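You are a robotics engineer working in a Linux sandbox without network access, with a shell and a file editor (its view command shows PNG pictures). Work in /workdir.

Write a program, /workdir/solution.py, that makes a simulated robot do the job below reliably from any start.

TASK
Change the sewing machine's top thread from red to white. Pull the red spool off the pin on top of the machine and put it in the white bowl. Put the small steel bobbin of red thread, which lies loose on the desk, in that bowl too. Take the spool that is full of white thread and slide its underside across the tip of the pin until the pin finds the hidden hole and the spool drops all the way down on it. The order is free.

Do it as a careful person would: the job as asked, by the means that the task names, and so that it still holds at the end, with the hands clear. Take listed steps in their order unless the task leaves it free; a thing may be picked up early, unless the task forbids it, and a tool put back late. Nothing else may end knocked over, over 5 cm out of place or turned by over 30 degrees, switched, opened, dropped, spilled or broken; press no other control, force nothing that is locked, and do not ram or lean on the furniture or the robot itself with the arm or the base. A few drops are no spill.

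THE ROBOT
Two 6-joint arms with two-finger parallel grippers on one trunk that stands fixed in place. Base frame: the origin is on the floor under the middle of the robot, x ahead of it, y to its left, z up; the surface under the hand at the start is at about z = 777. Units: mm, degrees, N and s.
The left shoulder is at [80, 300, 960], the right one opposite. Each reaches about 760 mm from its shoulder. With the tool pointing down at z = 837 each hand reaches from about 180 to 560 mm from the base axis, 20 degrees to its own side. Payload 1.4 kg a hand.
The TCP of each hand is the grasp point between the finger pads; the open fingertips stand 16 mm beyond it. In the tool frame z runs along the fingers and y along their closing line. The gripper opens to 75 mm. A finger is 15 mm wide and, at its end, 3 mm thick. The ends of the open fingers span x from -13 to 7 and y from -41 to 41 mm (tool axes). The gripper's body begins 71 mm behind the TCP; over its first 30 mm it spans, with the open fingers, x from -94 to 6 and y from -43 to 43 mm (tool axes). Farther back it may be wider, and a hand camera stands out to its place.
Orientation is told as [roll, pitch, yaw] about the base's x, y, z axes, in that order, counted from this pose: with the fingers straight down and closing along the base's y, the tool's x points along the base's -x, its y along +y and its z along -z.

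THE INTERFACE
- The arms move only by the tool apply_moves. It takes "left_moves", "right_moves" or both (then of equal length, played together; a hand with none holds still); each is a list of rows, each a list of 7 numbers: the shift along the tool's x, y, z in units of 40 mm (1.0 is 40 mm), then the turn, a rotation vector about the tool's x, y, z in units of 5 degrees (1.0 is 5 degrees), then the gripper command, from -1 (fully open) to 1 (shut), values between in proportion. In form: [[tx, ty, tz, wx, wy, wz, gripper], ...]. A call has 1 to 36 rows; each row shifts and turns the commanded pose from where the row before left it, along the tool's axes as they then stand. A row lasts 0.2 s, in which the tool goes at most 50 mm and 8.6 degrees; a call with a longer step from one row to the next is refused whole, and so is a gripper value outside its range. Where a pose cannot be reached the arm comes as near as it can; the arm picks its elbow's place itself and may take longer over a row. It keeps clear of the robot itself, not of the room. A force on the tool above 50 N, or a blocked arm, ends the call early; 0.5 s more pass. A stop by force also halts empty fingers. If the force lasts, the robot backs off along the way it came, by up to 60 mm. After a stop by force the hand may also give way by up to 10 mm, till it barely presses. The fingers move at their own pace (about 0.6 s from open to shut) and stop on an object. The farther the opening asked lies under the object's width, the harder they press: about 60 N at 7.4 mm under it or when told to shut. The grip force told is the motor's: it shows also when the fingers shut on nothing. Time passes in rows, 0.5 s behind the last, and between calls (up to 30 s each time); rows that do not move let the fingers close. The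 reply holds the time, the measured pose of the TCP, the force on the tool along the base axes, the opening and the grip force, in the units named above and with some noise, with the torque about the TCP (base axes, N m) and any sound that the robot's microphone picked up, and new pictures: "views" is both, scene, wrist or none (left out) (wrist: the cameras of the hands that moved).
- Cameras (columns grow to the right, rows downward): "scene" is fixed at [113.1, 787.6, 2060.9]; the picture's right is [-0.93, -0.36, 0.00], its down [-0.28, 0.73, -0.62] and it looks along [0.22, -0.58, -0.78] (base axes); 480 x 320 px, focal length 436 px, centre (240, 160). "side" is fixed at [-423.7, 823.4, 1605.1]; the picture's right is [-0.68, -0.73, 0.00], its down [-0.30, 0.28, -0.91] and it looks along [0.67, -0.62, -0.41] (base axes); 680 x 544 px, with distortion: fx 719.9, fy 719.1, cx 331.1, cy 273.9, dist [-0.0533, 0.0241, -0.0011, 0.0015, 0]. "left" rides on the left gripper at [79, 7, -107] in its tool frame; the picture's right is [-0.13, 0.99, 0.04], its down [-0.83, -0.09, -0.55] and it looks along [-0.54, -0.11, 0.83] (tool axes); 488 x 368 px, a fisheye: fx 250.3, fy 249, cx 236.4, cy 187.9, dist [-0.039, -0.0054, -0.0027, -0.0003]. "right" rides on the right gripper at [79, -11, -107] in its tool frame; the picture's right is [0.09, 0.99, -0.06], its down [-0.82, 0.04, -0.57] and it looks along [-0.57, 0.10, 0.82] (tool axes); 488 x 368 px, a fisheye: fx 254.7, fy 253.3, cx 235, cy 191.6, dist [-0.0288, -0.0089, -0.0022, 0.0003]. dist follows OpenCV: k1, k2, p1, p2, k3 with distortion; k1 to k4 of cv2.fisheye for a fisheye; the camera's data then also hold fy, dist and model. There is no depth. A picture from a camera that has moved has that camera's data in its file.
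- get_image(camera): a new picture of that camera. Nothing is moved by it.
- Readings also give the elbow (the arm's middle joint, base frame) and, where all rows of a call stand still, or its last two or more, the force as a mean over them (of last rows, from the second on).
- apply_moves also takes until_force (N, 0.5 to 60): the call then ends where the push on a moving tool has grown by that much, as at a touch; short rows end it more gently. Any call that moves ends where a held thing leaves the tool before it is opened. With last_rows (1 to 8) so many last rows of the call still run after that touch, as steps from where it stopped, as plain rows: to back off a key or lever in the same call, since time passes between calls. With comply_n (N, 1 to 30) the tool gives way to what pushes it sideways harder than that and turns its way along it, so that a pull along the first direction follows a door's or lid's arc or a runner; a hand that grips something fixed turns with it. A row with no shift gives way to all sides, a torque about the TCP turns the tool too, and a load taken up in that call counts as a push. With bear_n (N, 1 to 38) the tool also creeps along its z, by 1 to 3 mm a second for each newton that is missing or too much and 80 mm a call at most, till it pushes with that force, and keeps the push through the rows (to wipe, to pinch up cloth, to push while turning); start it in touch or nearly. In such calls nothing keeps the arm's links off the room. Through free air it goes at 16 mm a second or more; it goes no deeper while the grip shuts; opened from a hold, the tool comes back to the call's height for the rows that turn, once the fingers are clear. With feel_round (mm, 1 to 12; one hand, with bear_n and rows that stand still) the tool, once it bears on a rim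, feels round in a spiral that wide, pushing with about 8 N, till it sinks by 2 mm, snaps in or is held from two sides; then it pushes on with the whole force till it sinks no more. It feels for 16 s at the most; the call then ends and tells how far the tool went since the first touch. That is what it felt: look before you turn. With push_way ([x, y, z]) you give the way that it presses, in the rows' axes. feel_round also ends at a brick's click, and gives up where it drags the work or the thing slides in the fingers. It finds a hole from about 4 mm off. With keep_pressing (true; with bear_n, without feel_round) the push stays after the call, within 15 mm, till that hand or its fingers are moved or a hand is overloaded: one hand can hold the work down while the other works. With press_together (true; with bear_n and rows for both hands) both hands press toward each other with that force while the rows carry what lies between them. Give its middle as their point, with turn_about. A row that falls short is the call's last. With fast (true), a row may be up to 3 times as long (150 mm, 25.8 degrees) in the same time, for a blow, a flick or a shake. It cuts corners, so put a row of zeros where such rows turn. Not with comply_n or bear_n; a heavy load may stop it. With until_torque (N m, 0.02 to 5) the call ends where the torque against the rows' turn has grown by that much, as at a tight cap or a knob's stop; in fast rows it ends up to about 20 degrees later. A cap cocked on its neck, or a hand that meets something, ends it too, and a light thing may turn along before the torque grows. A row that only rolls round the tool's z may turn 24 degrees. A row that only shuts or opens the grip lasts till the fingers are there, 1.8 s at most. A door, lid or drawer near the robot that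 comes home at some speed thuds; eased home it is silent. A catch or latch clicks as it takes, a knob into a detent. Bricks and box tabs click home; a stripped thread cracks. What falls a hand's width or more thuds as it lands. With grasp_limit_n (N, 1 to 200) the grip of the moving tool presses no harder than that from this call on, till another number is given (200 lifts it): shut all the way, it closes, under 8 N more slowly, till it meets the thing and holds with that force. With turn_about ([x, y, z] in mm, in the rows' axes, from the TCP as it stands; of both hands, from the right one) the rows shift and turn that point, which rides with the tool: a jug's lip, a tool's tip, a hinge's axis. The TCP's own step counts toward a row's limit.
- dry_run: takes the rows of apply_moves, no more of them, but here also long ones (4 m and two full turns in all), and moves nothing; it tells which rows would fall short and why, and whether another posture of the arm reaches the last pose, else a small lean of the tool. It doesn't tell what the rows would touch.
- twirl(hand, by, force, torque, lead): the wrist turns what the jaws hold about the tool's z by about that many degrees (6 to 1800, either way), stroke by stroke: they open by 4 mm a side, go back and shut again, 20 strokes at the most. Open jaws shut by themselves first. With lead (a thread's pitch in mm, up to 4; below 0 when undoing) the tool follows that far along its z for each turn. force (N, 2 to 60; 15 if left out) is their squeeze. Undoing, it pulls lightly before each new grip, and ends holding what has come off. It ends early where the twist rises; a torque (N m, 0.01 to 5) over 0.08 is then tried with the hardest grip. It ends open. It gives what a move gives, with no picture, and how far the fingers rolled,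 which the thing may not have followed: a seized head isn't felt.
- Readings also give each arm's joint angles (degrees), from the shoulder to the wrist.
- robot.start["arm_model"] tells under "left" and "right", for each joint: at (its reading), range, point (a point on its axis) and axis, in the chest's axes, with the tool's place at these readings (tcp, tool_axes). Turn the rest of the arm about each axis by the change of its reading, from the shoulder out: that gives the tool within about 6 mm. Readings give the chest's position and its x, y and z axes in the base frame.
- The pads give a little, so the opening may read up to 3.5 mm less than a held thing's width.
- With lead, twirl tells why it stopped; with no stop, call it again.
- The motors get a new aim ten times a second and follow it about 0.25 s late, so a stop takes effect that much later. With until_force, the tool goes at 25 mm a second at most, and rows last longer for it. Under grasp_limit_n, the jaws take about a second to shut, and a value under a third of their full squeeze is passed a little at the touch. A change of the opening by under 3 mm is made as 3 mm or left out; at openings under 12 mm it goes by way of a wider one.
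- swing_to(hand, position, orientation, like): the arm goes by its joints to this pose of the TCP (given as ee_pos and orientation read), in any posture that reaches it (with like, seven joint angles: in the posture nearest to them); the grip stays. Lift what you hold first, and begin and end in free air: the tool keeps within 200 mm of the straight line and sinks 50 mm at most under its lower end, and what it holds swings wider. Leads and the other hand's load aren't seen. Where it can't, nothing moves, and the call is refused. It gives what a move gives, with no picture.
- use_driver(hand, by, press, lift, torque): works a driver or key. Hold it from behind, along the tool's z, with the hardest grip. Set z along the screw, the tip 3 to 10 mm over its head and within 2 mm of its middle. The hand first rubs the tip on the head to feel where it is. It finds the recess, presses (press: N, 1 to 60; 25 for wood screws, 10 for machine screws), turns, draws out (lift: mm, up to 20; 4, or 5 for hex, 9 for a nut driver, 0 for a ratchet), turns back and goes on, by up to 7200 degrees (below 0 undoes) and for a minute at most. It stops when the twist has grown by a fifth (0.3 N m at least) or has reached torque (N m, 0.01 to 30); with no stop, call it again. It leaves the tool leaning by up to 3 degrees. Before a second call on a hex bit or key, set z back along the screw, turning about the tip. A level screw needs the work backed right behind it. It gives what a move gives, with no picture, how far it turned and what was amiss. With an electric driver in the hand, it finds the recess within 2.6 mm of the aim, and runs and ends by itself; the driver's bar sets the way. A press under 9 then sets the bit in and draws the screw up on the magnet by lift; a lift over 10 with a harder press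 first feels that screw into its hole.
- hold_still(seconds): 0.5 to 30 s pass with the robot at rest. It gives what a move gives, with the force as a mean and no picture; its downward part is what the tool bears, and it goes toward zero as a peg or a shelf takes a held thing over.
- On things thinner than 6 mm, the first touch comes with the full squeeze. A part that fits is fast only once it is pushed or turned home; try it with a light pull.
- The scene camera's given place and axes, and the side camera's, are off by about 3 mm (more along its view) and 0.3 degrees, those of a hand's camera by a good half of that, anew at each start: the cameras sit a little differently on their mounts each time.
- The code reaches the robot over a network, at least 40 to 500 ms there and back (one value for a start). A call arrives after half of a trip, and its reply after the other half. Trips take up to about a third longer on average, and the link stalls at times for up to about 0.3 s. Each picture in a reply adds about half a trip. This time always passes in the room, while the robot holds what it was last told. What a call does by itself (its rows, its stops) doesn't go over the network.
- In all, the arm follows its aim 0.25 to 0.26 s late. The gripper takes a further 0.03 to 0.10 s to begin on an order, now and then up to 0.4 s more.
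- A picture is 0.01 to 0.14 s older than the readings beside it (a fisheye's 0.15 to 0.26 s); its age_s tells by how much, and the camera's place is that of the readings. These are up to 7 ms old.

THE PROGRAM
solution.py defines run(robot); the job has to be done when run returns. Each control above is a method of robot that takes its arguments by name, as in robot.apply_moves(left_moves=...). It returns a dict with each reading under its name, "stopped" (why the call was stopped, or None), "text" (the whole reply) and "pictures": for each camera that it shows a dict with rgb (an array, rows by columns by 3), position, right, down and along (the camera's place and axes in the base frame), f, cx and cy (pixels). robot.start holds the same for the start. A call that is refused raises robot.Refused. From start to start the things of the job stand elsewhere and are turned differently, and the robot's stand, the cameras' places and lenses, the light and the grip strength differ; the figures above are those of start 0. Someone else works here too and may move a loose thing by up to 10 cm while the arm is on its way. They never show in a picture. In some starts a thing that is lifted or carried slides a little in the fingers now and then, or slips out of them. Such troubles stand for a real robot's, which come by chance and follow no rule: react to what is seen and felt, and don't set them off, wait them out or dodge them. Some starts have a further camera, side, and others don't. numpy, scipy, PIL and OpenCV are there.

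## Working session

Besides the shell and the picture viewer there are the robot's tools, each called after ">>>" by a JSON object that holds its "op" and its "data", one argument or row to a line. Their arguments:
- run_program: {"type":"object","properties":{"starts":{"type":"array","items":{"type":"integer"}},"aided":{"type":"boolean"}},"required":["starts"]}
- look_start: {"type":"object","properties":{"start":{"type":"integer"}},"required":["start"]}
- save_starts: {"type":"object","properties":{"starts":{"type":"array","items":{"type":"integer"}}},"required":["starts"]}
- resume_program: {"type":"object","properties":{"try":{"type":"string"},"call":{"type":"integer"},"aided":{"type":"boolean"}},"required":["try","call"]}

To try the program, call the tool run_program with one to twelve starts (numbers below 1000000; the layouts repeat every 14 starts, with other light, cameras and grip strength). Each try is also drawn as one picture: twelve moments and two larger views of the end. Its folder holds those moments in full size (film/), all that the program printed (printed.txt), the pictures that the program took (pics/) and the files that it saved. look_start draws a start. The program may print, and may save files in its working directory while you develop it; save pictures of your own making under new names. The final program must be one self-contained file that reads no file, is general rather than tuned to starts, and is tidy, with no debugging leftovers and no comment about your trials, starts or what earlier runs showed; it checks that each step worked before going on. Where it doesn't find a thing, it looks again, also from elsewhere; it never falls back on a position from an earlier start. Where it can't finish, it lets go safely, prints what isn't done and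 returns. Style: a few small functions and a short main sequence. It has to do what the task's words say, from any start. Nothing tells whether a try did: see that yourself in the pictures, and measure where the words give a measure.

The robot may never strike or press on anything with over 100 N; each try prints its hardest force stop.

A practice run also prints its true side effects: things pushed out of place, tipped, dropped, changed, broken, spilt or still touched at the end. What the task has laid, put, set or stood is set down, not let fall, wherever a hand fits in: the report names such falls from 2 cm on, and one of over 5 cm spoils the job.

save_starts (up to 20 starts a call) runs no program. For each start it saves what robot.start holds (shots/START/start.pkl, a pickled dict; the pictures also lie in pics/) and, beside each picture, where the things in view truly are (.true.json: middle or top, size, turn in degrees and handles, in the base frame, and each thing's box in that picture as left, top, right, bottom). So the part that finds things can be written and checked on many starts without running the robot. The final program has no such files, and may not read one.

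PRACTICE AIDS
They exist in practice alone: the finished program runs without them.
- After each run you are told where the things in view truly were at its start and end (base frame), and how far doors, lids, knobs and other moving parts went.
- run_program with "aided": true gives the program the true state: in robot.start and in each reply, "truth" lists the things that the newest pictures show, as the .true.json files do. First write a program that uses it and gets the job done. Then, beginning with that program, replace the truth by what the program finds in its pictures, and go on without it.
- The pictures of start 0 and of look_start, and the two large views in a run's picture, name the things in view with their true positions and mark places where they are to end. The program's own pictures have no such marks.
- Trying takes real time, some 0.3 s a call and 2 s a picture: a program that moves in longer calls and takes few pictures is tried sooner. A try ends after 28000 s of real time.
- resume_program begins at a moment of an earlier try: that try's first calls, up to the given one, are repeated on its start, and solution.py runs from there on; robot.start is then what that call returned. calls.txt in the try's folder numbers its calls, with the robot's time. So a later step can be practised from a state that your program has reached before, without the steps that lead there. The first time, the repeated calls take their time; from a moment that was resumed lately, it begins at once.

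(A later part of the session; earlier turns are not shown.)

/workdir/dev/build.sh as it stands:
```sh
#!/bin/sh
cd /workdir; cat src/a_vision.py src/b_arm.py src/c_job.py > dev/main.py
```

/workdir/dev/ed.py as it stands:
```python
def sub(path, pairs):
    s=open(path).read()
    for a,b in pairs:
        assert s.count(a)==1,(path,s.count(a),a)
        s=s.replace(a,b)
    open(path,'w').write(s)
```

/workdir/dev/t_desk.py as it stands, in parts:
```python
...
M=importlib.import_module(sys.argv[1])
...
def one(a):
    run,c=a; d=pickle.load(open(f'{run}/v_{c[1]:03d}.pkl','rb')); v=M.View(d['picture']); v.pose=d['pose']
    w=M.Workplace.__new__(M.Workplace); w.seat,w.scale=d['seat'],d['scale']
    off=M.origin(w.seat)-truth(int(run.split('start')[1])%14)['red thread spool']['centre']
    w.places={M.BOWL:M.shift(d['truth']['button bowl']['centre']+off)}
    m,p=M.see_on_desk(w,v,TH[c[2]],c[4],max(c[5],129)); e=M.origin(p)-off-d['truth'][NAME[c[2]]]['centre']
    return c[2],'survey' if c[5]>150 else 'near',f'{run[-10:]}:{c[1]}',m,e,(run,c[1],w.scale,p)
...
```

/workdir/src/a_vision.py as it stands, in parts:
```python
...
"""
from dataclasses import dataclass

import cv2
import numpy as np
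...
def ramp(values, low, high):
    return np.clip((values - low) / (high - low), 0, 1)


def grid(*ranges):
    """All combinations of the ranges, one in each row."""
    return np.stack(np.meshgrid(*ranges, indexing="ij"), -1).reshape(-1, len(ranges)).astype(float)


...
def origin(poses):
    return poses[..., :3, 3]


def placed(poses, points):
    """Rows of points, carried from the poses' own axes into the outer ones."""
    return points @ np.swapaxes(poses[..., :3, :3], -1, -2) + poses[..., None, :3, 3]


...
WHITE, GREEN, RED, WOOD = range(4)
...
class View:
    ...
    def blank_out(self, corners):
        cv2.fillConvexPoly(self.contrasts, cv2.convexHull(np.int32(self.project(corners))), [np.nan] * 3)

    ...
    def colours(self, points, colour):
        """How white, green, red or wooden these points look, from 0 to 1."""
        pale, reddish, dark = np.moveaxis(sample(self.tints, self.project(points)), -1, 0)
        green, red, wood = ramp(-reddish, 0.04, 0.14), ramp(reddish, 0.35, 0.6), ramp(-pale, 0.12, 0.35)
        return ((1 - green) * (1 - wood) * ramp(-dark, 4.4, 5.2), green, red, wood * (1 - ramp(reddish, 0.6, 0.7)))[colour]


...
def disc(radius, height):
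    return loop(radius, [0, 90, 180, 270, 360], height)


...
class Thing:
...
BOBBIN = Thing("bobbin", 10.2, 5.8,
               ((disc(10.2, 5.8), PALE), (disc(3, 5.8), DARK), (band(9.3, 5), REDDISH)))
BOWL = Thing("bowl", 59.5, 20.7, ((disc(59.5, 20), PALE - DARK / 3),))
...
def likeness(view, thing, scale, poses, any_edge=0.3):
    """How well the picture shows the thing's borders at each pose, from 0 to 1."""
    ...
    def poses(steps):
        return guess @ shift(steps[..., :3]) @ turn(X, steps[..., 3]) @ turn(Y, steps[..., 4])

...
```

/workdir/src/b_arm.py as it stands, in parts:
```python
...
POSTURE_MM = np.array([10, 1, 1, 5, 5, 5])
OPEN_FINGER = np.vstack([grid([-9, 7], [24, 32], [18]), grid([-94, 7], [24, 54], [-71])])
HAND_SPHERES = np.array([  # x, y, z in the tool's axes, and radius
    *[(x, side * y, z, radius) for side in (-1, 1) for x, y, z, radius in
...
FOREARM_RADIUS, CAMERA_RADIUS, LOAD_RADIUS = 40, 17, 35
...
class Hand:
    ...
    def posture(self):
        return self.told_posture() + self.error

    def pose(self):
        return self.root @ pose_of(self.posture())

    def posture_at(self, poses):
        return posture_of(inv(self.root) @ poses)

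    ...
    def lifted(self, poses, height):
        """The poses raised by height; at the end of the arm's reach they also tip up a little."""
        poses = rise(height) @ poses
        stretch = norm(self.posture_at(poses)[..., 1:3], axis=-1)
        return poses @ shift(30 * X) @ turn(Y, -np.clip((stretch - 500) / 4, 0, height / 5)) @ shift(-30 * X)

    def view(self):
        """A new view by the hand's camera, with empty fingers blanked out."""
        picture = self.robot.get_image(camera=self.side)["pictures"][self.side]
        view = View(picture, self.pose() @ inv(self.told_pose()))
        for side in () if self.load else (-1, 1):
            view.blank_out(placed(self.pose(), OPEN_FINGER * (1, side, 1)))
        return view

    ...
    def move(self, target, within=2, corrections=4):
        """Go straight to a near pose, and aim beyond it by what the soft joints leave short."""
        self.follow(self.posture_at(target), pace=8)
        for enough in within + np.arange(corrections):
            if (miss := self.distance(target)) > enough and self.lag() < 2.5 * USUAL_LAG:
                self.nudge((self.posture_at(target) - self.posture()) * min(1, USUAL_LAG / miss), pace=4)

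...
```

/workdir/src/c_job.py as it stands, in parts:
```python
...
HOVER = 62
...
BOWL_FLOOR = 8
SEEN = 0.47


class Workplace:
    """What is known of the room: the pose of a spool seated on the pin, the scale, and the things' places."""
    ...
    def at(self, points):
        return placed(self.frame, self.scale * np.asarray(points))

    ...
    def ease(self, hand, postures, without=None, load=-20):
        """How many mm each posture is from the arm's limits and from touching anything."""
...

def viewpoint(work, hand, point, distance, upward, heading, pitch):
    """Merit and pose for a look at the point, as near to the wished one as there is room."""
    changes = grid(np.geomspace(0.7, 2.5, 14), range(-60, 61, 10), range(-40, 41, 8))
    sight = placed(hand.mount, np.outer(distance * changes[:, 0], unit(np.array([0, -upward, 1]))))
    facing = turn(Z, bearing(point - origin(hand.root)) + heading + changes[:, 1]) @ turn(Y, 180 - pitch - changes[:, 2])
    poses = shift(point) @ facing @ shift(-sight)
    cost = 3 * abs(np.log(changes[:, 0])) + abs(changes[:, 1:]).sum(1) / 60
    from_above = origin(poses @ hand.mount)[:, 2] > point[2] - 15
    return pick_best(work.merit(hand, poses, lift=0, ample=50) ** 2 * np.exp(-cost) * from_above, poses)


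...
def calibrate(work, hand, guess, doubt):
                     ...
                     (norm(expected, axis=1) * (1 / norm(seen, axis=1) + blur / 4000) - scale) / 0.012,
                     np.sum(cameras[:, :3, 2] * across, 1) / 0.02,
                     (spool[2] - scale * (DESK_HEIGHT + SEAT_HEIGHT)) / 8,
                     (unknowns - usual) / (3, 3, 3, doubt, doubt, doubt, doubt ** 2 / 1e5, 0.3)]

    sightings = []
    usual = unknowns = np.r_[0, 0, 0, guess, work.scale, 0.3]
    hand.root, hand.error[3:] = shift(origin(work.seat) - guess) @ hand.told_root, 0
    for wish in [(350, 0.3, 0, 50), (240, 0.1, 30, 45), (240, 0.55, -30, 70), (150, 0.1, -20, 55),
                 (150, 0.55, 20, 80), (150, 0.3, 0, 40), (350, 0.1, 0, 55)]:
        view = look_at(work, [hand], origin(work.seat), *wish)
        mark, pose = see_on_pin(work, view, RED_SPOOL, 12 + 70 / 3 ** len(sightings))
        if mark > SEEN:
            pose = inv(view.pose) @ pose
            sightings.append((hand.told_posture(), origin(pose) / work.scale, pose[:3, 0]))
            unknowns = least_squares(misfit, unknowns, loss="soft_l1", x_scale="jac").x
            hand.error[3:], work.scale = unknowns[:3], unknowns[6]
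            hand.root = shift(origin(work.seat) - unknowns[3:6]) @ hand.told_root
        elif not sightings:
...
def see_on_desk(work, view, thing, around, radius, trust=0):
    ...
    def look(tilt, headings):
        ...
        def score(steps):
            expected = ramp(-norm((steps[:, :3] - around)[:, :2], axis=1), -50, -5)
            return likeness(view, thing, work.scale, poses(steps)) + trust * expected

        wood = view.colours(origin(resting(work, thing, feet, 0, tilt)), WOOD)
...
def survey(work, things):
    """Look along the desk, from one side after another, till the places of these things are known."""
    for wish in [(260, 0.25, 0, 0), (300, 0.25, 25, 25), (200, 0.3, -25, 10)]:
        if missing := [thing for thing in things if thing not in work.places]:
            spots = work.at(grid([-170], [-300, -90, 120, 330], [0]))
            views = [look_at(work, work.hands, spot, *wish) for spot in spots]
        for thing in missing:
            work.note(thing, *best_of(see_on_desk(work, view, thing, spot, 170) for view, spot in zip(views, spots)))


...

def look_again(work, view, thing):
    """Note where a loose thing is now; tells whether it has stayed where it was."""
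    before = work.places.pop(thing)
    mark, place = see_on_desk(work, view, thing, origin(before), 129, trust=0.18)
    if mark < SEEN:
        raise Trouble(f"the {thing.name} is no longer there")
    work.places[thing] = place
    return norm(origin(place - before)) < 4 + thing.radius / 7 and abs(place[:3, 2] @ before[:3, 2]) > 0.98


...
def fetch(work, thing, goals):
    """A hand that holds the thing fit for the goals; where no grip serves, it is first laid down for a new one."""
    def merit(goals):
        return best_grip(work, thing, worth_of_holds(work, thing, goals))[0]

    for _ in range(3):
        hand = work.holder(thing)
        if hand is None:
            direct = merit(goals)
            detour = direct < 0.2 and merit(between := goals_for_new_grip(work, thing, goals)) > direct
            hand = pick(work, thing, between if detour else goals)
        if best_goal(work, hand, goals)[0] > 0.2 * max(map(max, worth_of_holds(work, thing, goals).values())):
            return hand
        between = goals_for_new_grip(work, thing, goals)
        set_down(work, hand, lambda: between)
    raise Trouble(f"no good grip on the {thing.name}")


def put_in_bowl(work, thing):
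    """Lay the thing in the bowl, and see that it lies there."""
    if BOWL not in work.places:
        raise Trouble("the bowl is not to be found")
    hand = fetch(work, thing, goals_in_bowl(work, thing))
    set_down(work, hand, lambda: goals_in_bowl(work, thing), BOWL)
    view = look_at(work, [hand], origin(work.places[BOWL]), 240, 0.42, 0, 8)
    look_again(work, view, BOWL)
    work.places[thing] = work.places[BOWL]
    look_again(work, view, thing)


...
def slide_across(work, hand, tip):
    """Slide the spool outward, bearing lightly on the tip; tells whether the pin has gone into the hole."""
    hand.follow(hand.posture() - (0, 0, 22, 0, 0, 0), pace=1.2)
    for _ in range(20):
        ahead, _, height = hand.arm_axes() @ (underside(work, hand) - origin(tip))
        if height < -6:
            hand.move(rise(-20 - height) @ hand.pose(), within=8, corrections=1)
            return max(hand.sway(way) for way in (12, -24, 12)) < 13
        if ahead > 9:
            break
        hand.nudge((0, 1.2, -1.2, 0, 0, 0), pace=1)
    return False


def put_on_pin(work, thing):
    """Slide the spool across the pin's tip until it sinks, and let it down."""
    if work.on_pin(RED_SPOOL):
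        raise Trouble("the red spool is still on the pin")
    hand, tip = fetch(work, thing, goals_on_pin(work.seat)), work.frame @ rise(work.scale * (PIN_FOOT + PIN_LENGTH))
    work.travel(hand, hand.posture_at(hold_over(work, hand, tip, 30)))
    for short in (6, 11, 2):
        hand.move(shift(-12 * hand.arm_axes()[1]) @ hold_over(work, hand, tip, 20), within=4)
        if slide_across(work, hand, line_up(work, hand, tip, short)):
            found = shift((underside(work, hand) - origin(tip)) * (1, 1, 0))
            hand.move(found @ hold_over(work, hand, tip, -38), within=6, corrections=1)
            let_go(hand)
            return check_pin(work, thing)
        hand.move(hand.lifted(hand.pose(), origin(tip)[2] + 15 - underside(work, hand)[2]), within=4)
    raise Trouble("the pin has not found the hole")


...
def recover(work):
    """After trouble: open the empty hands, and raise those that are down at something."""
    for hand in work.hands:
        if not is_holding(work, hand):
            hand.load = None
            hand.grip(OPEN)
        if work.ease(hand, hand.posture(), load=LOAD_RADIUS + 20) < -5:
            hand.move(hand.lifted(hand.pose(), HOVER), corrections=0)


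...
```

View /workdir/dev/s.png

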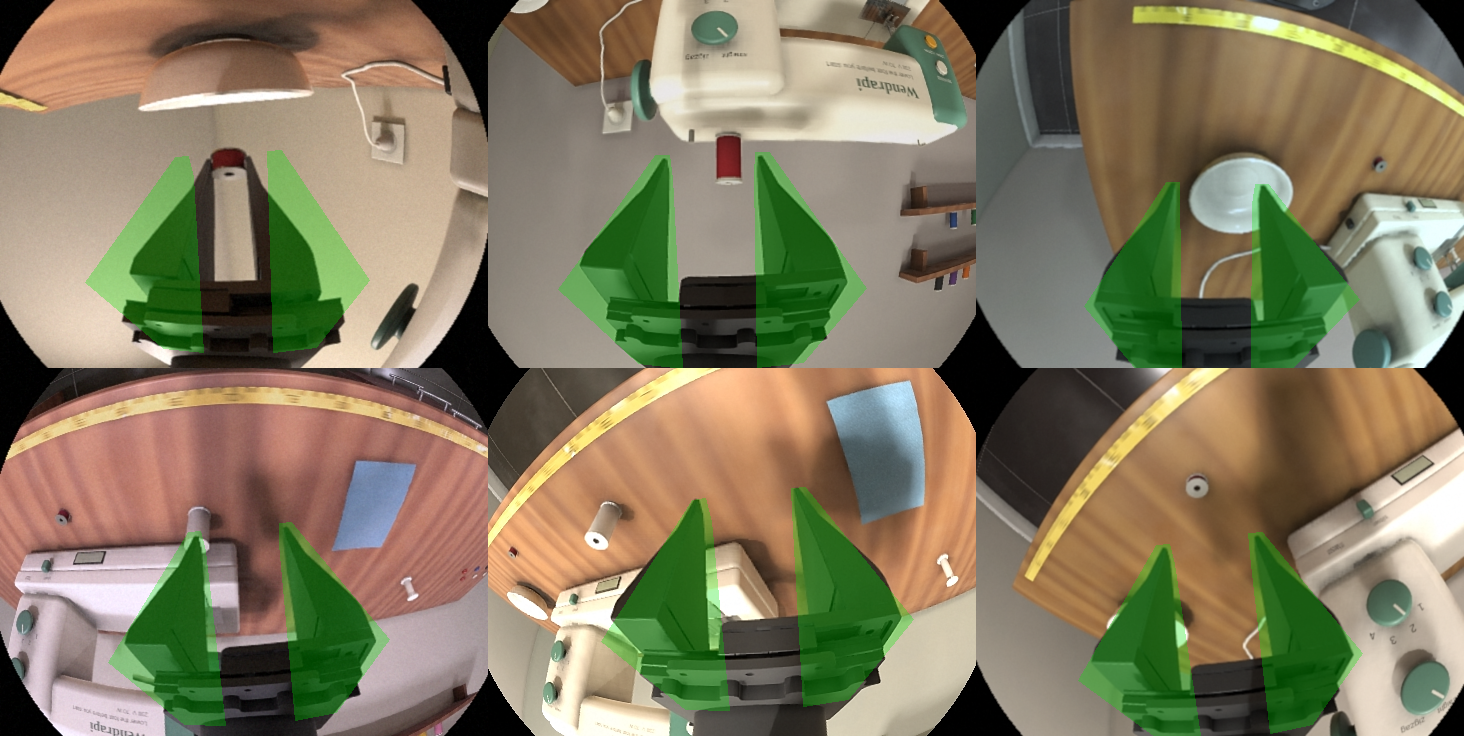

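```bash
cd /workdir && python3 - <<'E'
import sys; sys.path.insert(0,'dev')
from ed import sub
sub('src/b_arm.py',[
('''        for side in () if self.load else (-1, 1):
            view.blank_out(placed(self.pose(), OPEN_FINGER * (1, side, 1)))
''','''        for part in () if self.load else OPEN_GRIPPER:
            view.blank_out(placed(self.pose(), part))
'''),
('with empty fingers blanked out','with the empty gripper blanked out'),
('''OPEN_FINGER = np.vstack([grid([-9, 7], [24, 32], [18]), grid([-94, 7], [24, 54], [-71])])
''','''OPEN_FINGER = np.vstack([grid([-9, 7], [24, 32], [18]), grid([-94, 7], [24, 52], [-71, -48])])
OPEN_GRIPPER = OPEN_FINGER, OPEN_FINGER * (1, -1, 1), grid([-94, 8], [-50, 50], [-110, -64])
''')])
sub('dev/t_desk.py',[("    w=M.Workplace.__new__","    if d['gap']>45: [v.blank_out(M.placed(d['tool'],p)) for p in M.OPEN_GRIPPER]\n    w=M.Workplace.__new__")])
E
sh dev/build.sh; time python3 dev/t_desk.py main '02[1-3]*' 2>&1 | sed "s/'//g; s/_start/s/g"; python3 dev/worst2.py bobbin,survey,false bobbin,survey,hit "white spool,survey,false" "white spool,survey,hit" bowl,survey,false bowl,survey,hit
```

```text
red spool survey 1 hits low [23s32:44 0.64] med 0.64 dz 2.3+-0.0 | 0 false []
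red spool near 17 hits low [23s32:45 0.46, 22s27:23 0.51, 21s10:29 0.55, 021s6:23 0.56, 23s41:33 0.57] med 0.60 dz -3.6+-3.9 | 2 false [021s8:32 0.57, 021s9:41 0.55]
white spool survey 35 hits low [23s41:58 0.26, 23s41:59 0.27, 23s32:12 0.48, 23s41:12 0.48, 23s41:11 0.49] med 0.56 dz 2.8+-4.5 | 51 false [022s0:19 0.42, 22s16:13 0.41, 021s6:11 0.41, 22s17:20 0.40, 23s28:45 0.39]
white spool near 80 hits low [22s15:33 0.36, 22s15:32 0.38, 23s41:35 0.39, 021s9:43 0.39, 021s8:33 0.41] med 0.51 dz -1.5+-3.9 | 0 false []
bobbin survey 30 hits low [21s10:17 0.37, 23s32:28 0.48, 23s32:20 0.48, 23s32:24 0.49, 23s32:33 0.49] med 0.59 dz -3.2+-4.7 | 78 false [22s16:13 0.48, 22s27:13 0.45, 021s6:11 0.43, 021s9:32 0.42, 22s23:13 0.42]
bobbin near 75 hits low [22s15:27 0.34, 022s0:26 0.39, 23s32:38 0.40, 23s32:39 0.40, 23s32:37 0.41] med 0.58 dz -2.5+-3.7 | 6 false [021s9:25 0.45, 22s23:30 0.44, 23s28:34 0.38, 22s17:27 0.35, 23s32:32 0.32]
bowl survey 39 hits low [23s32:10 0.31, 021s6:9 0.33, 22s23:25 0.35, 22s23:20 0.36, 22s23:11 0.42] med 0.56 dz 1.5+-3.2 | 53 false [22s16:13 0.44, 22s23:22 0.41, 22s23:27 0.41, 22s27:13 0.38, 22s23:36 0.37]
bowl near 92 hits low [021s9:39 0.33, 22s23:18 0.33, 021s9:23 0.40, 021s9:21 0.43, 22s26:21 0.47] med 0.64 dz 1.0+-3.4 | 7 false [021s9:16 0.46, 021s9:22 0.44, 021s9:24 0.42, 021s9:40 0.40, 22s23:33 0.33]
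real	4m9.147s
user	7m19.231s
sys	0m34.404s
```

View /workdir/dev/s.png

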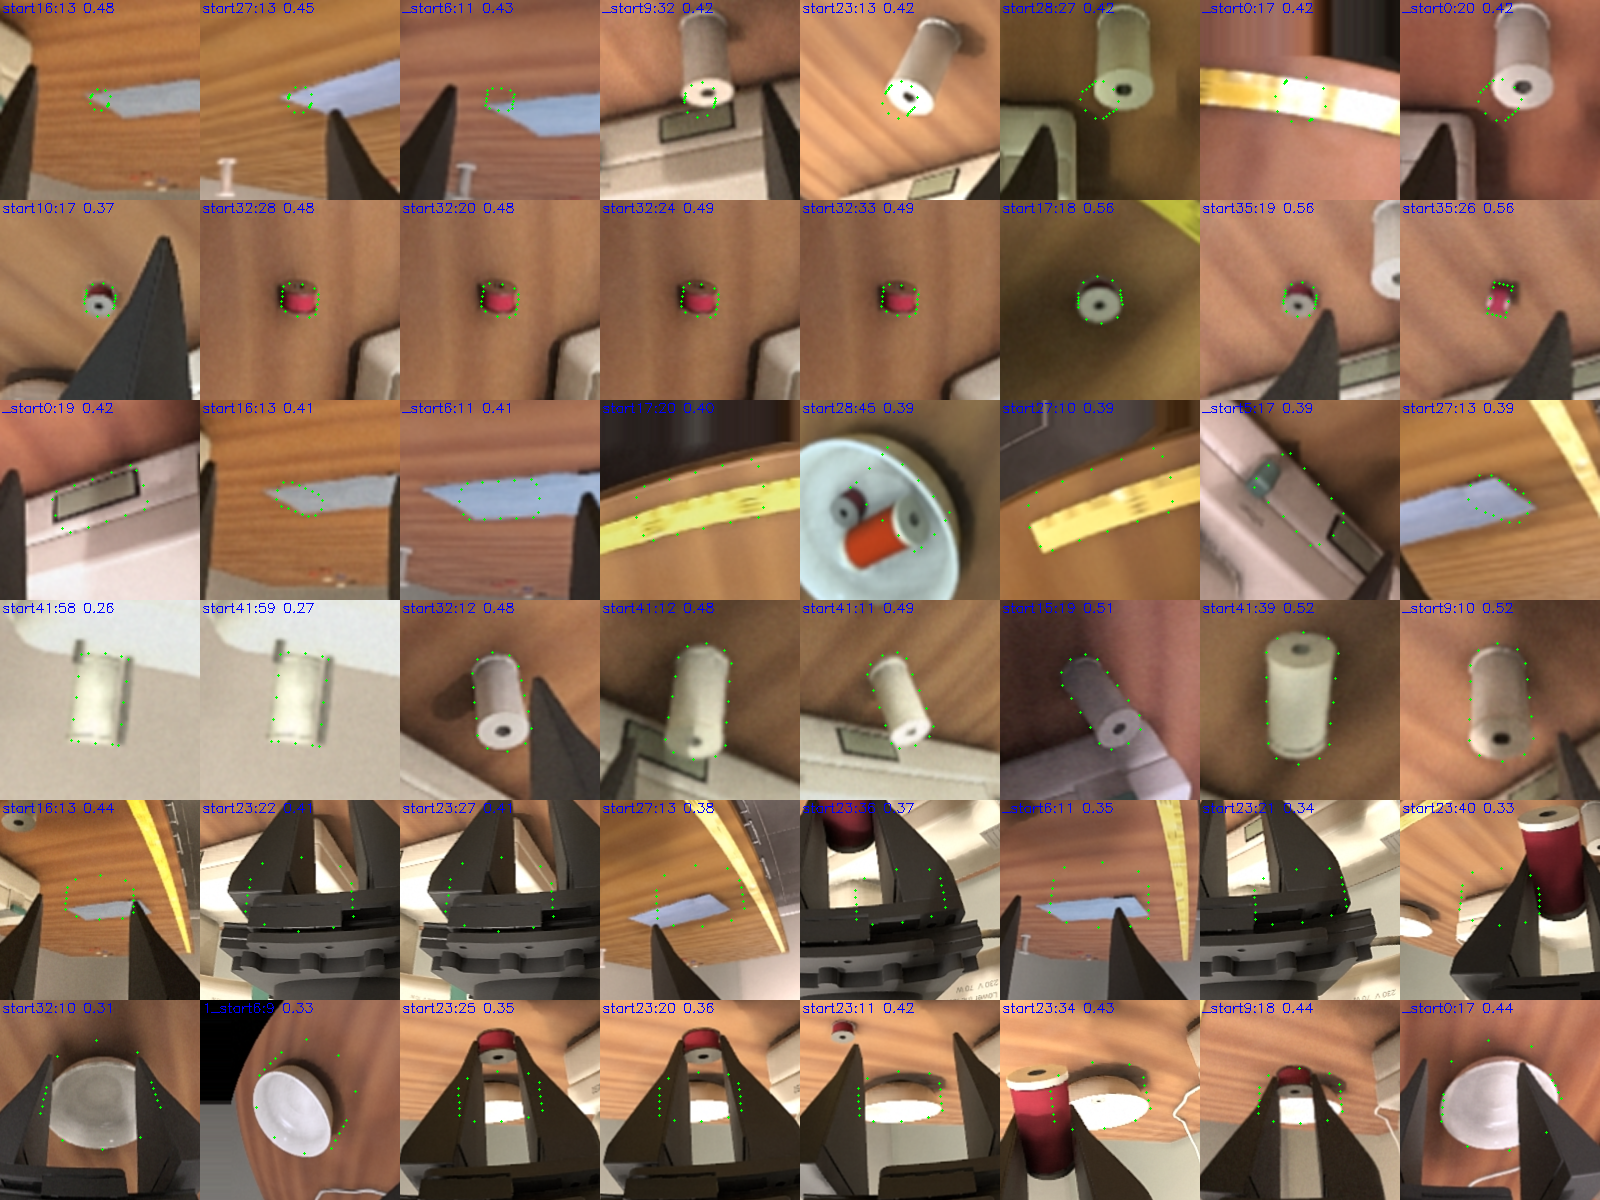

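```bash
cd /workdir && python3 - <<'E'
import sys; sys.path.insert(0,'dev')
from ed import sub
sub('src/a_vision.py',[('from dataclasses import dataclass\n','from dataclasses import dataclass\nfrom itertools import cycle\n')])
sub('src/c_job.py',[
('SEEN = 0.47\n','SEEN = 0.46\n'),
('''            expected = ramp(-norm((steps[:, :3] - around)[:, :2], axis=1), -50, -5)
            return likeness(view, thing, work.scale, poses(steps)) + trust * expected
''','''            places, expected = poses(steps), ramp(-norm((steps[:, :3] - around)[:, :2], axis=1), -50, -5)
            marks = likeness(view, thing, work.scale, places) + trust * expected
            if thing is BOBBIN:
                marks += 0.1 * np.nan_to_num(view.colours(placed(places, disc(9, 0)), RED)).max(1) - 0.05
            return marks
'''),
('''    for wish in [(260, 0.25, 0, 0), (300, 0.25, 25, 25), (200, 0.3, -25, 10)]:
        if missing := [thing for thing in things if thing not in work.places]:
            spots = work.at(grid([-170], [-300, -90, 120, 330], [0]))
''','''    for _ in range(3):
        if missing := [thing for thing in things if thing not in work.places]:
            spots, wish = work.at(grid([-170], [-300, -90, 120, 330], [0])), next(SURVEY_WISHES)
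'''),
('''def viewpoint(''','''# A wished view: the distance, how far the point is off the picture's middle, and the hand's heading and pitch.
PIN_WISHES = [(350, 0.3, 0, 50), (240, 0.1, 30, 45), (240, 0.55, -30, 70), (150, 0.1, -20, 55),
              (150, 0.55, 20, 80), (150, 0.3, 0, 40), (350, 0.1, 0, 55)]
SURVEY_WISHES = cycle([(280, 0.4, 0, 8), (300, 0.3, 25, 25), (220, 0.35, -25, 10)])


def viewpoint('''),
('''    for wish in [(350, 0.3, 0, 50), (240, 0.1, 30, 45), (240, 0.55, -30, 70), (150, 0.1, -20, 55),
                 (150, 0.55, 20, 80), (150, 0.3, 0, 40), (350, 0.1, 0, 55)]:
''','''    for wish in PIN_WISHES:
'''),
('def look_again(work, view, thing):','def look_again(work, view, thing, trust=0.18):'),
('origin(before), 129, trust=0.18)','origin(before), 129, trust)'),
('''    work.places[thing] = work.places[BOWL]
    look_again(work, view, thing)''','''    work.places[thing] = work.places[BOWL]
    look_again(work, view, thing, trust=0.28)'''),
('for way in (12, -24, 12)) < 13','for way in (20, -40, 20)) < 17'),
('for short in (6, 11, 2):','for short in (7, 14, 3, 10):'),
('''        if work.ease(hand, hand.posture(), load=LOAD_RADIUS + 20) < -5:
            hand.move(hand.lifted(hand.pose(), HOVER), corrections=0)
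''','''        raised = hand.lifted(hand.pose(), HOVER)
        here, above = (work.ease(hand, hand.posture_at(pose), load=LOAD_RADIUS + 20) for pose in (hand.pose(), raised))
        if here < min(-5, above - 10):
            hand.move(raised, corrections=0)
'''),
])
E
sh dev/build.sh; cat dev/slides.py; cat solution.py
```

```text
"""slides.py glob...: per slide: pin depth fits (vs seat), start, landing and hole, all relative to the seat."""
import sys,glob,re
import numpy as np
num=lambda s:[float(x) for x in re.findall(r'-?\d+\.?\d*',s)]
for g in sys.argv[1:]:
  for d in sorted(glob.glob('/workdir/runs/'+g)):
    pins=[]
    for l in open(d+'/log.txt'):
        if 'STATE' in l: pins=[]
        if ' white spool' in l and 'fit' in l: w=l.split('white spool')[1].split('dist')[0]
        if ' pin ' in l and 'fit' in l: pins.append([num(l.split('pin')[1])[i] for i in (0,2,3)])
        if 'slide from' in l: s=num(l.split('from')[1]); 
        if 'slid ' in l:
            P=np.array(pins); t=[num(x) for x in l.split() if x.count(',')==2]; hole=next((p for p in t if p[2]<-6),[np.nan])[0]; y=P[-1,1]
            print(d[-11:],l.split()[2][0],f'n{len(t):2d} mark {P[:,0].min():.2f} pin y',np.round(P[:,1]).astype(int),'z %.0f'%P[-1,2],f'| start {s[0]+y:.0f} land {t[0][0]+y:.0f} hole {hole+y:.0f} | wig {t[-3][1]-t[-2][1]:.0f} | hold',re.sub(' +',' ',w))
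import sys
sys.path.insert(0, '/workdir/dev')
from harness import run
```

>>> {"op": "run_program", "data": {
  "starts": [32,41,37,55],
  "aided": true
}}

```text
start 32: the program ran to its end; ended at 476 s after 257 calls; force stops 0; side effects: none; picture: runs/024_start32/film.png
truly, at the start (base frame, mm): red thread spool middle [546.0, -567.0, 1135.0], turned -47.0 degrees; button bowl middle [239.0, -714.0, 825.0], turned 89.0 degrees; red bobbin middle [365.0, -557.0, 809.0], turned 43.0 degrees; white thread spool middle [563.0, -311.0, 829.0], turned 86.0 degrees; spool pin top [546.0, -567.0, 1108.0], turned -47.0 degrees; speed slider middle [487.0, -473.0, 851.0], slid to 0.0 (shut 0.0, open 43.0); stitch length dial middle [477.0, -504.0, 947.0], turned to -20.0 degrees (shut -60.0, open 60.0); stitch pattern dial middle [477.0, -504.0, 1030.0], turned to -35.0 degrees (shut -35.0, open 35.0); bobbin cover middle [688.0, -318.0, 881.0], slid to 0.0 (shut 0.0, open 34.0); sewing machine middle [632.0, -470.0, 982.0], turned -137.0 degrees; sewing machine power switch middle [455.0, -588.0, 835.0], slid to 0.0 (shut 0.0, open 11.0); start button middle [696.0, -323.0, 985.0], slid to -0.0 (shut 0.0, open 3.0); soft tape measure middle [622.0, -84.0, 803.0], its own corners [[43.0, -644.0, 803.0], [1212.0, 463.0, 803.0], [1200.0, 475.0, 803.0], [31.0, -631.0, 803.0]], 100% lying open; reverse button middle [696.0, -323.0, 1028.0], slid to -0.0 (shut 0.0, open 3.0); presser foot lever middle [694.0, -441.0, 988.0], turned to 38.0 degrees (shut 0.0, open 38.0); needle bar middle [740.0, -375.0, 951.0], slid to 0.1 (shut 0.0, open 30.0)
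truly, at the end (base frame, mm): red thread spool middle [239.0, -704.0, 830.0], turned -145.0 degrees; button bowl middle [238.0, -714.0, 825.0], turned 89.0 degrees; red bobbin middle [247.0, -737.0, 816.0], turned 4.0 degrees; white thread spool middle [547.0, -566.0, 1135.0], turned 69.0 degrees; spool pin top [546.0, -567.0, 1108.0], turned -47.0 degrees; stitch pattern dial middle [477.0, -504.0, 1030.0], turned to -35.0 degrees (shut -35.0, open 35.0); stitch length dial middle [477.0, -504.0, 947.0], turned to -20.0 degrees (shut -60.0, open 60.0); hand wheel middle [470.0, -624.0, 1047.0], turned to -0.0 degrees (shut 0.0, open 360.0); sewing machine middle [632.0, -470.0, 982.0], turned -137.0 degrees; speed slider middle [487.0, -473.0, 851.0], slid to 0.0 (shut 0.0, open 43.0); reverse button middle [696.0, -323.0, 1028.0], slid to -0.0 (shut 0.0, open 3.0); start button middle [696.0, -323.0, 985.0], slid to -0.0 (shut 0.0, open 3.0); presser foot lever middle [694.0, -441.0, 988.0], turned to 38.0 degrees (shut 0.0, open 38.0); sewing machine power switch middle [455.0, -588.0, 835.0], slid to 0.0 (shut 0.0, open 11.0); bobbin cover middle [688.0, -318.0, 881.0], slid to 0.0 (shut 0.0, open 34.0); needle bar middle [740.0, -375.0, 951.0], slid to 0.1 (shut 0.0, open 30.0)
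truly, parts that move: speed slider slides from 0 (shut) to 43 (open) mm: 0 at the start, 0 to 0 on the way, 0 at the end; stitch length dial turns from -60 (shut) to 60 (open) degrees: -20 at the start, -20 to -20 on the way, -20 at the end; stitch pattern dial turns from -35 (shut) to 35 (open) degrees: -35 at the start, -35 to -35 on the way, -35 at the end; bobbin cover slides from 0 (shut) to 34 (open) mm: 0 at the start, 0 to 0 on the way, 0 at the end; sewing machine power switch slides from 0 (shut) to 11 (open) mm: 0 at the start, 0 to 0 on the way, 0 at the end; start button slides from 0 (shut) to 3 (open) mm: -0 at the start, -0 to -0 on the way, -0 at the end; reverse button slides from 0 (shut) to 3 (open) mm: -0 at the start, -0 to -0 on the way, -0 at the end; presser foot lever turns from 0 (shut) to 38 (open) degrees: 38 at the start, 38 to 38 on the way, 38 at the end
Trouble with the bobbin: injected
Trouble with the red spool: injected
Trouble with the white spool: injected
Trouble with the white spool: stopped in row 7 (right hand): the held thing left the tool; the commanded pose is now the measured one

start 41: the program ran to its end; ended at 704 s after 390 calls; force stops 0; side effects: spool white was dropped, not set down; picture: runs/024_start41/film.png
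truly, at the start (base frame, mm): red thread spool middle [762.0, -191.0, 1121.0], turned -7.0 degrees; button bowl middle [604.0, -430.0, 813.0], turned 46.0 degrees; red bobbin middle [552.0, -130.0, 797.0], turned 111.0 degrees; white thread spool middle [625.0, -77.0, 817.0], turned 94.0 degrees; spool pin top [762.0, -191.0, 1094.0], turned -7.0 degrees; soft tape measure middle [513.0, 224.0, 791.0], its own corners [[428.0, -570.0, 791.0], [615.0, 1017.0, 791.0], [598.0, 1019.0, 791.0], [411.0, -568.0, 791.0]], 100% lying open; stitch length dial middle [669.0, -188.0, 934.0], turned to -20.0 degrees (shut -60.0, open 60.0); speed slider middle [657.0, -158.0, 838.0], slid to 0.0 (shut 0.0, open 43.0); blue test strip middle [677.0, 346.0, 791.0], its own corners [[589.0, 300.0, 791.0], [760.0, 295.0, 791.0], [764.0, 390.0, 791.0], [594.0, 395.0, 791.0]], 100% lying open; stitch pattern dial middle [669.0, -188.0, 1016.0], turned to -35.0 degrees (shut -35.0, open 35.0); hand wheel middle [741.0, -284.0, 1033.0], turned to 0.0 degrees (shut 0.0, open 360.0); bobbin cover middle [713.0, 88.0, 868.0], slid to 0.0 (shut 0.0, open 34.0); start button middle [722.0, 89.0, 972.0], slid to -0.0 (shut 0.0, open 3.0); reverse button middle [722.0, 89.0, 1014.0], slid to -0.0 (shut 0.0, open 3.0); sewing machine middle [767.0, -63.0, 969.0], turned -97.0 degrees
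truly, at the end (base frame, mm): red thread spool middle [603.0, -432.0, 811.0], turned 40.0 degrees; button bowl middle [603.0, -428.0, 813.0], turned 46.0 degrees; red bobbin middle [619.0, -411.0, 808.0], turned -122.0 degrees; white thread spool middle [965.0, -50.0, 804.0], turned -149.0 degrees; spool pin top [762.0, -191.0, 1094.0], turned -7.0 degrees; stitch pattern dial middle [669.0, -188.0, 1016.0], turned to -35.0 degrees (shut -35.0, open 35.0); hand wheel middle [741.0, -284.0, 1033.0], turned to 0.0 degrees (shut 0.0, open 360.0); stitch length dial middle [669.0, -188.0, 934.0], turned to -20.0 degrees (shut -60.0, open 60.0); soft tape measure middle [513.0, 224.0, 791.0], its own corners [[428.0, -570.0, 791.0], [615.0, 1017.0, 791.0], [598.0, 1019.0, 791.0], [411.0, -568.0, 791.0]], 100% lying open; speed slider middle [657.0, -157.0, 838.0], slid to 0.0 (shut 0.0, open 43.0)
truly, parts that move: stitch length dial turns from -60 (shut) to 60 (open) degrees: -20 at the start, -20 to -20 on the way, -20 at the end; speed slider slides from 0 (shut) to 43 (open) mm: 0 at the start, 0 to 0 on the way, 0 at the end; stitch pattern dial turns from -35 (shut) to 35 (open) degrees: -35 at the start, -35 to -35 on the way, -35 at the end; hand wheel turns from 0 (shut) to 360 (open) degrees: 0 at the start, 0 to 0 on the way, 0 at the end; bobbin cover slides from 0 (shut) to 34 (open) mm: 0 at the start, 0 to 0 on the way, 0 at the end; start button slides from 0 (shut) to 3 (open) mm: -0 at the start, -0 to -0 on the way, -0 at the end; reverse button slides from 0 (shut) to 3 (open) mm: -0 at the start, -0 to -0 on the way, -0 at the end; sewing machine power switch slides from 0 (shut) to 11 (open) mm: 0 at the start, 0 to 0 on the way, 0 at the end
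Trouble with the bobbin: injected
Trouble with the red spool: injected
Trouble with the red spool: the right hand does not get where it is sent
Trouble with the white spool: injected
Trouble with the white spool: the pin has not found the hole
Not done: the white spool is not seen on the pin.

start 37: the program ran to its end; ended at 692 s after 289 calls; force stops 0; side effects: none; picture: runs/024_start37/film.png
truly, at the start (base frame, mm): red thread spool middle [744.0, 297.0, 1112.0], turned 39.0 degrees; button bowl middle [795.0, 59.0, 810.0], turned 82.0 degrees; red bobbin middle [617.0, 88.0, 794.0], turned -86.0 degrees; white thread spool middle [527.0, 296.0, 814.0], turned 40.0 degrees; spool pin top [744.0, 297.0, 1086.0], turned 39.0 degrees; soft tape measure middle [281.0, 403.0, 789.0], its own corners [[785.0, -196.0, 789.0], [-210.0, 1012.0, 789.0], [-223.0, 1001.0, 789.0], [772.0, -206.0, 789.0]], 100% lying open; bobbin cover middle [512.0, 451.0, 864.0], slid to 0.0 (shut 0.0, open 33.0); start button middle [518.0, 459.0, 966.0], slid to -0.0 (shut 0.0, open 3.0); reverse button middle [518.0, 459.0, 1007.0], slid to -0.0 (shut 0.0, open 3.0); speed slider middle [648.0, 246.0, 835.0], slid to 0.0 (shut 0.0, open 42.0); needle bar middle [570.0, 498.0, 933.0], slid to 0.1 (shut 0.0, open 29.0); presser foot middle [580.0, 507.0, 898.0], slid to 8.3 (shut 0.0, open 8.0); sewing machine middle [656.0, 387.0, 963.0], turned -51.0 degrees; presser foot lever middle [632.0, 449.0, 969.0], turned to 38.0 degrees (shut 0.0, open 38.0); stitch length dial middle [678.0, 234.0, 929.0], turned to -20.0 degrees (shut -60.0, open 60.0); stitch pattern dial middle [678.0, 234.0, 1009.0], turned to -35.0 degrees (shut -35.0, open 35.0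)
truly, at the end (base frame, mm): red thread spool middle [790.0, 55.0, 808.0], turned 96.0 degrees; button bowl middle [795.0, 59.0, 810.0], turned 82.0 degrees; red bobbin middle [702.0, 62.0, 794.0], turned -87.0 degrees; white thread spool middle [743.0, 299.0, 1112.0], turned 37.0 degrees; spool pin top [744.0, 297.0, 1086.0], turned 39.0 degrees; bobbin cover middle [512.0, 451.0, 864.0], slid to 0.0 (shut 0.0, open 33.0); stitch pattern dial middle [678.0, 234.0, 1009.0], turned to -35.0 degrees (shut -35.0, open 35.0); sewing machine middle [656.0, 387.0, 963.0], turned -51.0 degrees; soft tape measure middle [281.0, 403.0, 789.0], its own corners [[785.0, -196.0, 789.0], [-210.0, 1012.0, 789.0], [-223.0, 1001.0, 789.0], [772.0, -206.0, 789.0]], 100% lying open; stitch length dial middle [678.0, 234.0, 929.0], turned to -20.0 degrees (shut -60.0, open 60.0); speed slider middle [648.0, 246.0, 835.0], slid to 0.0 (shut 0.0, open 42.0); blue test strip middle [306.0, 601.0, 789.0], its own corners [[279.0, 508.0, 789.0], [398.0, 625.0, 789.0], [333.0, 692.0, 789.0], [215.0, 575.0, 789.0]], 100% lying open
truly, parts that move: bobbin cover slides from 0 (shut) to 33 (open) mm: 0 at the start, 0 to 0 on the way, 0 at the end; start button slides from 0 (shut) to 3 (open) mm: -0 at the start, -0 to -0 on the way, -0 at the end; reverse button slides from 0 (shut) to 3 (open) mm: -0 at the start, -0 to -0 on the way, -0 at the end; speed slider slides from 0 (shut) to 42 (open) mm: 0 at the start, 0 to 0 on the way, 0 at the end; needle bar slides from 0 (shut) to 29 (open) mm: 0.1 at the start, 0.1 to 0.1 on the way, 0.1 at the end; presser foot slides from 0 (shut) to 8 (open) mm: 8.3 at the start, 8.3 to 8.3 on the way, 8.3 at the end; presser foot lever turns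 from 0 (shut) to 38 (open) degrees: 38 at the start, 38 to 38 on the way, 38 at the end; stitch length dial turns from -60 (shut) to 60 (open) degrees: -20 at the start, -20 to -20 on the way, -20 at the end
Trouble with the bobbin: injected
Trouble with the bobbin: no hand reaches there
Trouble with the bobbin: no hand reaches there
Trouble with the bobbin: no hand reaches there
Trouble with the bobbin: no hand reaches there
Trouble with the bobbin: no hand reaches there
Trouble with the red spool: injected
Trouble with the white spool: injected
Not done: the bobbin is not seen in the bowl.

start 55: the program ran to its end; ended at 443 s after 246 calls; force stops 0; side effects: none; picture: runs/024_start55/film.png
truly, at the start (base frame, mm): red thread spool middle [762.0, -191.0, 1121.0], turned -7.0 degrees; button bowl middle [604.0, -430.0, 813.0], turned 46.0 degrees; red bobbin middle [552.0, -130.0, 797.0], turned 111.0 degrees; white thread spool middle [625.0, -77.0, 817.0], turned 94.0 degrees; spool pin top [762.0, -191.0, 1094.0], turned -7.0 degrees; soft tape measure middle [513.0, 224.0, 791.0], its own corners [[428.0, -570.0, 791.0], [615.0, 1017.0, 791.0], [598.0, 1019.0, 791.0], [411.0, -568.0, 791.0]], 100% lying open; stitch length dial middle [669.0, -188.0, 934.0], turned to -20.0 degrees (shut -60.0, open 60.0); speed slider middle [657.0, -158.0, 838.0], slid to 0.0 (shut 0.0, open 43.0); blue test strip middle [677.0, 346.0, 791.0], its own corners [[589.0, 300.0, 791.0], [760.0, 295.0, 791.0], [764.0, 390.0, 791.0], [594.0, 395.0, 791.0]], 100% lying open; sewing machine power switch middle [707.0, -266.0, 822.0], slid to 0.0 (shut 0.0, open 11.0); stitch pattern dial middle [669.0, -188.0, 1016.0], turned to -35.0 degrees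 (shut -35.0, open 35.0); hand wheel middle [741.0, -284.0, 1033.0], turned to 0.0 degrees (shut 0.0, open 360.0); bobbin cover middle [713.0, 88.0, 868.0], slid to 0.0 (shut 0.0, open 34.0); start button middle [722.0, 89.0, 972.0], slid to -0.0 (shut 0.0, open 3.0); reverse button middle [722.0, 89.0, 1014.0], slid to -0.0 (shut 0.0, open 3.0); sewing machine middle [767.0, -63.0, 969.0], turned -97.0 degrees
truly, at the end (base frame, mm): red thread spool middle [599.0, -417.0, 811.0], turned -83.0 degrees; button bowl middle [601.0, -429.0, 813.0], turned 47.0 degrees; red bobbin middle [619.0, -444.0, 804.0], turned 68.0 degrees; white thread spool middle [764.0, -191.0, 1121.0], turned 150.0 degrees; spool pin top [762.0, -191.0, 1094.0], turned -7.0 degrees; stitch pattern dial middle [669.0, -188.0, 1016.0], turned to -35.0 degrees (shut -35.0, open 35.0); hand wheel middle [741.0, -284.0, 1033.0], turned to 0.0 degrees (shut 0.0, open 360.0); stitch length dial middle [669.0, -188.0, 934.0], turned to -20.0 degrees (shut -60.0, open 60.0); soft tape measure middle [513.0, 224.0, 791.0], its own corners [[428.0, -570.0, 791.0], [615.0, 1017.0, 791.0], [598.0, 1019.0, 791.0], [411.0, -568.0, 791.0]], 100% lying open; speed slider middle [657.0, -158.0, 838.0], slid to 0.0 (shut 0.0, open 43.0); sewing machine power switch middle [707.0, -266.0, 822.0], slid to 0.0 (shut 0.0, open 11.0)
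truly, parts that move: stitch length dial turns from -60 (shut) to 60 (open) degrees: -20 at the start, -20 to -20 on the way, -20 at the end; speed slider slides from 0 (shut) to 43 (open) mm: 0 at the start, 0 to 0 on the way, 0 at the end; sewing machine power switch slides from 0 (shut) to 11 (open) mm: 0 at the start, 0 to 0 on the way, 0 at the end; stitch pattern dial turns from -35 (shut) to 35 (open) degrees: -35 at the start, -35 to -35 on the way, -35 at the end; hand wheel turns from 0 (shut) to 360 (open) degrees: 0 at the start, 0 to 0 on the way, 0 at the end; bobbin cover slides from 0 (shut) to 34 (open) mm: 0 at the start, 0 to 0 on the way, 0 at the end; start button slides from 0 (shut) to 3 (open) mm: -0 at the start, -0 to -0 on the way, -0 at the end; reverse button slides from 0 (shut) to 3 (open) mm: -0 at the start, -0 to -0 on the way, -0 at the end
Trouble with the bobbin: injected
Trouble with the red spool: injected
Trouble with the red spool: the right hand does not get where it is sent
Trouble with the white spool: injected
```

```bash
cd /workdir; python3 dev/slides.py '024*'; awk '/slide from/{p=1} p' runs/024_start41/log.txt | grep -v 'STATE\|goal' | sed 's/  */ /g' | cut -c1-330 | grep -v "sway\| pin 0" | head -44
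```

```text
024_start32 T n10 mark 0.58 pin y [ 0 -1 -2] z 4 | start -7 land -4 hole 2 | wig 7 | hold  0.49 off [0.1 0.1 0.5] turn -0.3 
024_start37 T n11 mark 0.58 pin y [-1  0  2  2] z 4 | start -8 land -4 hole 3 | wig 8 | hold  0.46 off [ 4.6 -0.3 4.7] turn -4.8 
024_start41 F n 3 mark 0.23 pin y [-5 -7 -3 -5 -7 -4 -7 -4] z 4 | start -14 land -17 hole -17 | wig 20 | hold  0.43 off [ 0.8 -0.2 0.4] turn -0.5 
024_start41 F n 3 mark 0.27 pin y [-3 -7 -5 -2 -2 -7 -2 -4] z 2 | start -23 land -28 hole -28 | wig 23 | hold  0.43 off [-0.1 -0.4 0.7] turn -0.1 
024_start41 F n12 mark 0.42 pin y [-3 -5 -3 -5 -2 -1  0] z 3 | start -2 land -2 hole 8 | wig 20 | hold  0.43 off [ 0.4 0.3 -0.3] turn -0.1 
024_start41 F n 3 mark 0.24 pin y [-2 -4 -2 -6 -7 -7 -3 -4] z 7 | start -19 land -24 hole -24 | wig 21 | hold  0.44 off [ 0. -0.1 0.1] turn -0.2 
024_start41 T n14 mark 0.51 pin y [-7 -2 -5 -5 -5] z 7 | start -6 land -5 hole 5 | wig 8 | hold  0.43 off [-0. 0.1 -0.6] turn 0.3 
024_start55 T n 3 mark 0.36 pin y [-4 -7 -2  1 -1  1  1] z 1 | start -8 land 2 hole 2 | wig 7 | hold  0.46 off [4.6 0.6 3. ] turn -4.1 
 426 slide from [-10.4 -11.2 -6. ] true centre [ -3.6 -14.6 74. ] 173 posture [ 13.8 443. 237.8 81.8 24.3 -5.5]
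 441 move r [ 744.9 -207.5 1150.9] tilt 83 hd -13 err [-0.9 -1.4 4.4] F [-10.5 -1.7 -3.6] gap 25.9
 446 slid False -13,-18,-16 -13,-38,-16 -11,-21,-21 [-8.4 -2.2 -3.1]
 447 move r [ 744. -207.9 1179.9] tilt 80 hd -13 err [ 0.5 -0.6 1.6] F [-15.5 -3.5 -5. ] gap 25.9
 450 move r [ 755.9 -205.3 1185.5] tilt 80 hd -5 err [-0.7 2.6 2.7] F [-13.4 -2.8 -5.5] gap 25.9
 450 fit v54 white spool 0.43 off [-0.1 -0.4 0.7] turn -0.1 dist 142
 452 move r [ 741.4 -201. 1172. ] tilt 82 hd -5 err [ 4.6 -6.7 -12. ] F [ 5.5 -0.6 -0.6] gap 25.9
 468 slide from [-19.6 -11.6 -5.6] true centre [-10.2 -11.9 74. ] 173 posture [ 14.1 435.5 238.6 82.4 24.5 -5.4]
 483 move r [ 736.4 -206. 1148.5] tilt 83 hd -13 err [-0.9 -1.3 3.5] F [-8.9 -3.2 -3.6] gap 25.9
 488 slid False -24,-17,-16 -23,-40,-18 -22,-22,-19 [-3.9 -1.1 0. ]
 489 move r [ 735.2 -208. 1179.4] tilt 82 hd -13 err [-0.9 -0.1 1.7] F [-15.6 -4.6 -6.8] gap 25.9
 493 move r [ 756.1 -204.9 1184.8] tilt 80 hd -5 err [ 0.4 0.1 -0.9] F [0.7 0.3 1.6] gap 25.9
 493 fit v63 white spool 0.43 off [ 0.4 0.3 -0.3] turn -0.1 dist 142
 497 move r [ 751.8 -199.1 1172.2] tilt 82 hd -5 err [ 1.5 -3.6 -4.5] F [16.8 2.5 4.5] gap 25.9
 508 slide from [-1.9 0.6 2.9] true centre [ 5.9 -1.2 82. ] 173 posture [ 11.9 443.4 242.8 81.3 16.4 -2. ]
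 526 move r [ 761.5 -191.9 1150.1] tilt 82 hd -5 err [-0.4 0.4 2.5] F [-10.7 -3.4 -4.1] gap 25.9
 531 slid False -1,2,0 -1,3,-1 -1,2,-1 0,2,-1 1,2,-1 2,2,0 3,2,0 4,2,-1 9,3,-28 9,6,-16 8,-14,-18 9,-1,-18 [3.7 0. 2.3]
 535 move r [ 759.8 -194.9 1179.1] tilt 77 hd -5 err [-0.2 -0.1 -4.9] F [4.4 0.9 4.8] gap 25.9
 538 move r [ 755.4 -205.2 1185.1] tilt 80 hd -5 err [ 0.8 -0.5 -1.5] F [-0.1 0.6 -0.6] gap 25.9
 538 fit v71 white spool 0.44 off [ 0. -0.1 0.1] turn -0.2 dist 143
 541 move r [ 744.8 -200.3 1172.1] tilt 82 hd -5 err [ 4.1 -6.2 -11.4] F [-0.9 -2.4 -3.4] gap 25.9
 556 slide from [-15.7 -8.4 -10.6] true centre [ -8.3 -12.4 74. ] 173 posture [ 14.2 438.9 240.1 82.8 25.1 -5.4]
 571 move r [ 738.7 -206.4 1153.6] tilt 83 hd -14 err [-2.9 -1.9 3.9] F [-9.3 -3.7 -3.9] gap 25.9
 576 slid False -21,-14,-16 -21,-35,-21 -20,-19,-20 [-7.1 -2.5 -1.9]
 578 move r [ 735.9 -208.2 1179.5] tilt 81 hd -14 err [-0.8 -1.2 0.7] F [-6.8 -2.5 -2.9] gap 25.9
 578 TROUBLE put_on_pin the pin has not found the hole
 578 recover
 578 put_on_pin white spool
 578 fetch white spool
 582 move r [ 755.5 -205.1 1185. ] tilt 80 hd -5 err [-1.4 3.1 0.6] F [1.9 1.1 0.8] gap 25.9
 582 fit v80 white spool 0.43 off [-0. 0.1 -0.6] turn 0.3 dist 142
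 585 move r [ 747.9 -199.9 1172.7] tilt 82 hd -5 err [ 0.4 -0.2 -2.2] F [ 2.3 -0.4 -1.2] gap 25.9
 591 slide from [-1.1 1.2 -3.9] true centre [ 2.9 -0.6 81. ] 173 posture [ 12.4 440.4 240.5 81.4 16.8 -2. ]
 611 move r [ 756.3 -191.1 1153.6] tilt 78 hd -5 err [ 1. -0.4 0. ] F [-4.7 -2.6 -1.6] gap 25.9
 615 slid True 0,0,-5 0,0,-6 0,0,-6 1,0,-6 1,0,-6 3,0,-6 4,0,-5 5,0,-5 6,0,-5 8,0,-5 10,0,-12 11,1,-20 10,-7,-20 10,-2,-20 [7.9 2. 2.2]
 618 move r [ 762.2 -193.2 1127.9] tilt 87 hd -5 err [-0.1 1.3 26.1] F [-9.8 -2.4 -4.7] gap 25.9
 618 let_go
 621 !! heard: thud
 621 grip r 41.9 gap 42.0 0.0
 623 move r [ 757.7 -192.4 1214.3] tilt 73 hd -5 err [ 0.7 -3. -2.1] F [ 3.4 0.2 -0.2] gap 42.0
 626 grip r 52 gap 51.8 0.1
 630 fit v86 white spool 0.11 off [1. 0.7 0.9] turn 0.4 dist 310
 630 desk v86 white spool 0.19 [ 811.2 -161.3 1096.7] tilt 90 hd 92 off [47.9 32.9] dz 301.7
 633 fit v87 white spool 0.10 off [-0.6 -0.2 1.3] turn 2.7 dist 309
```

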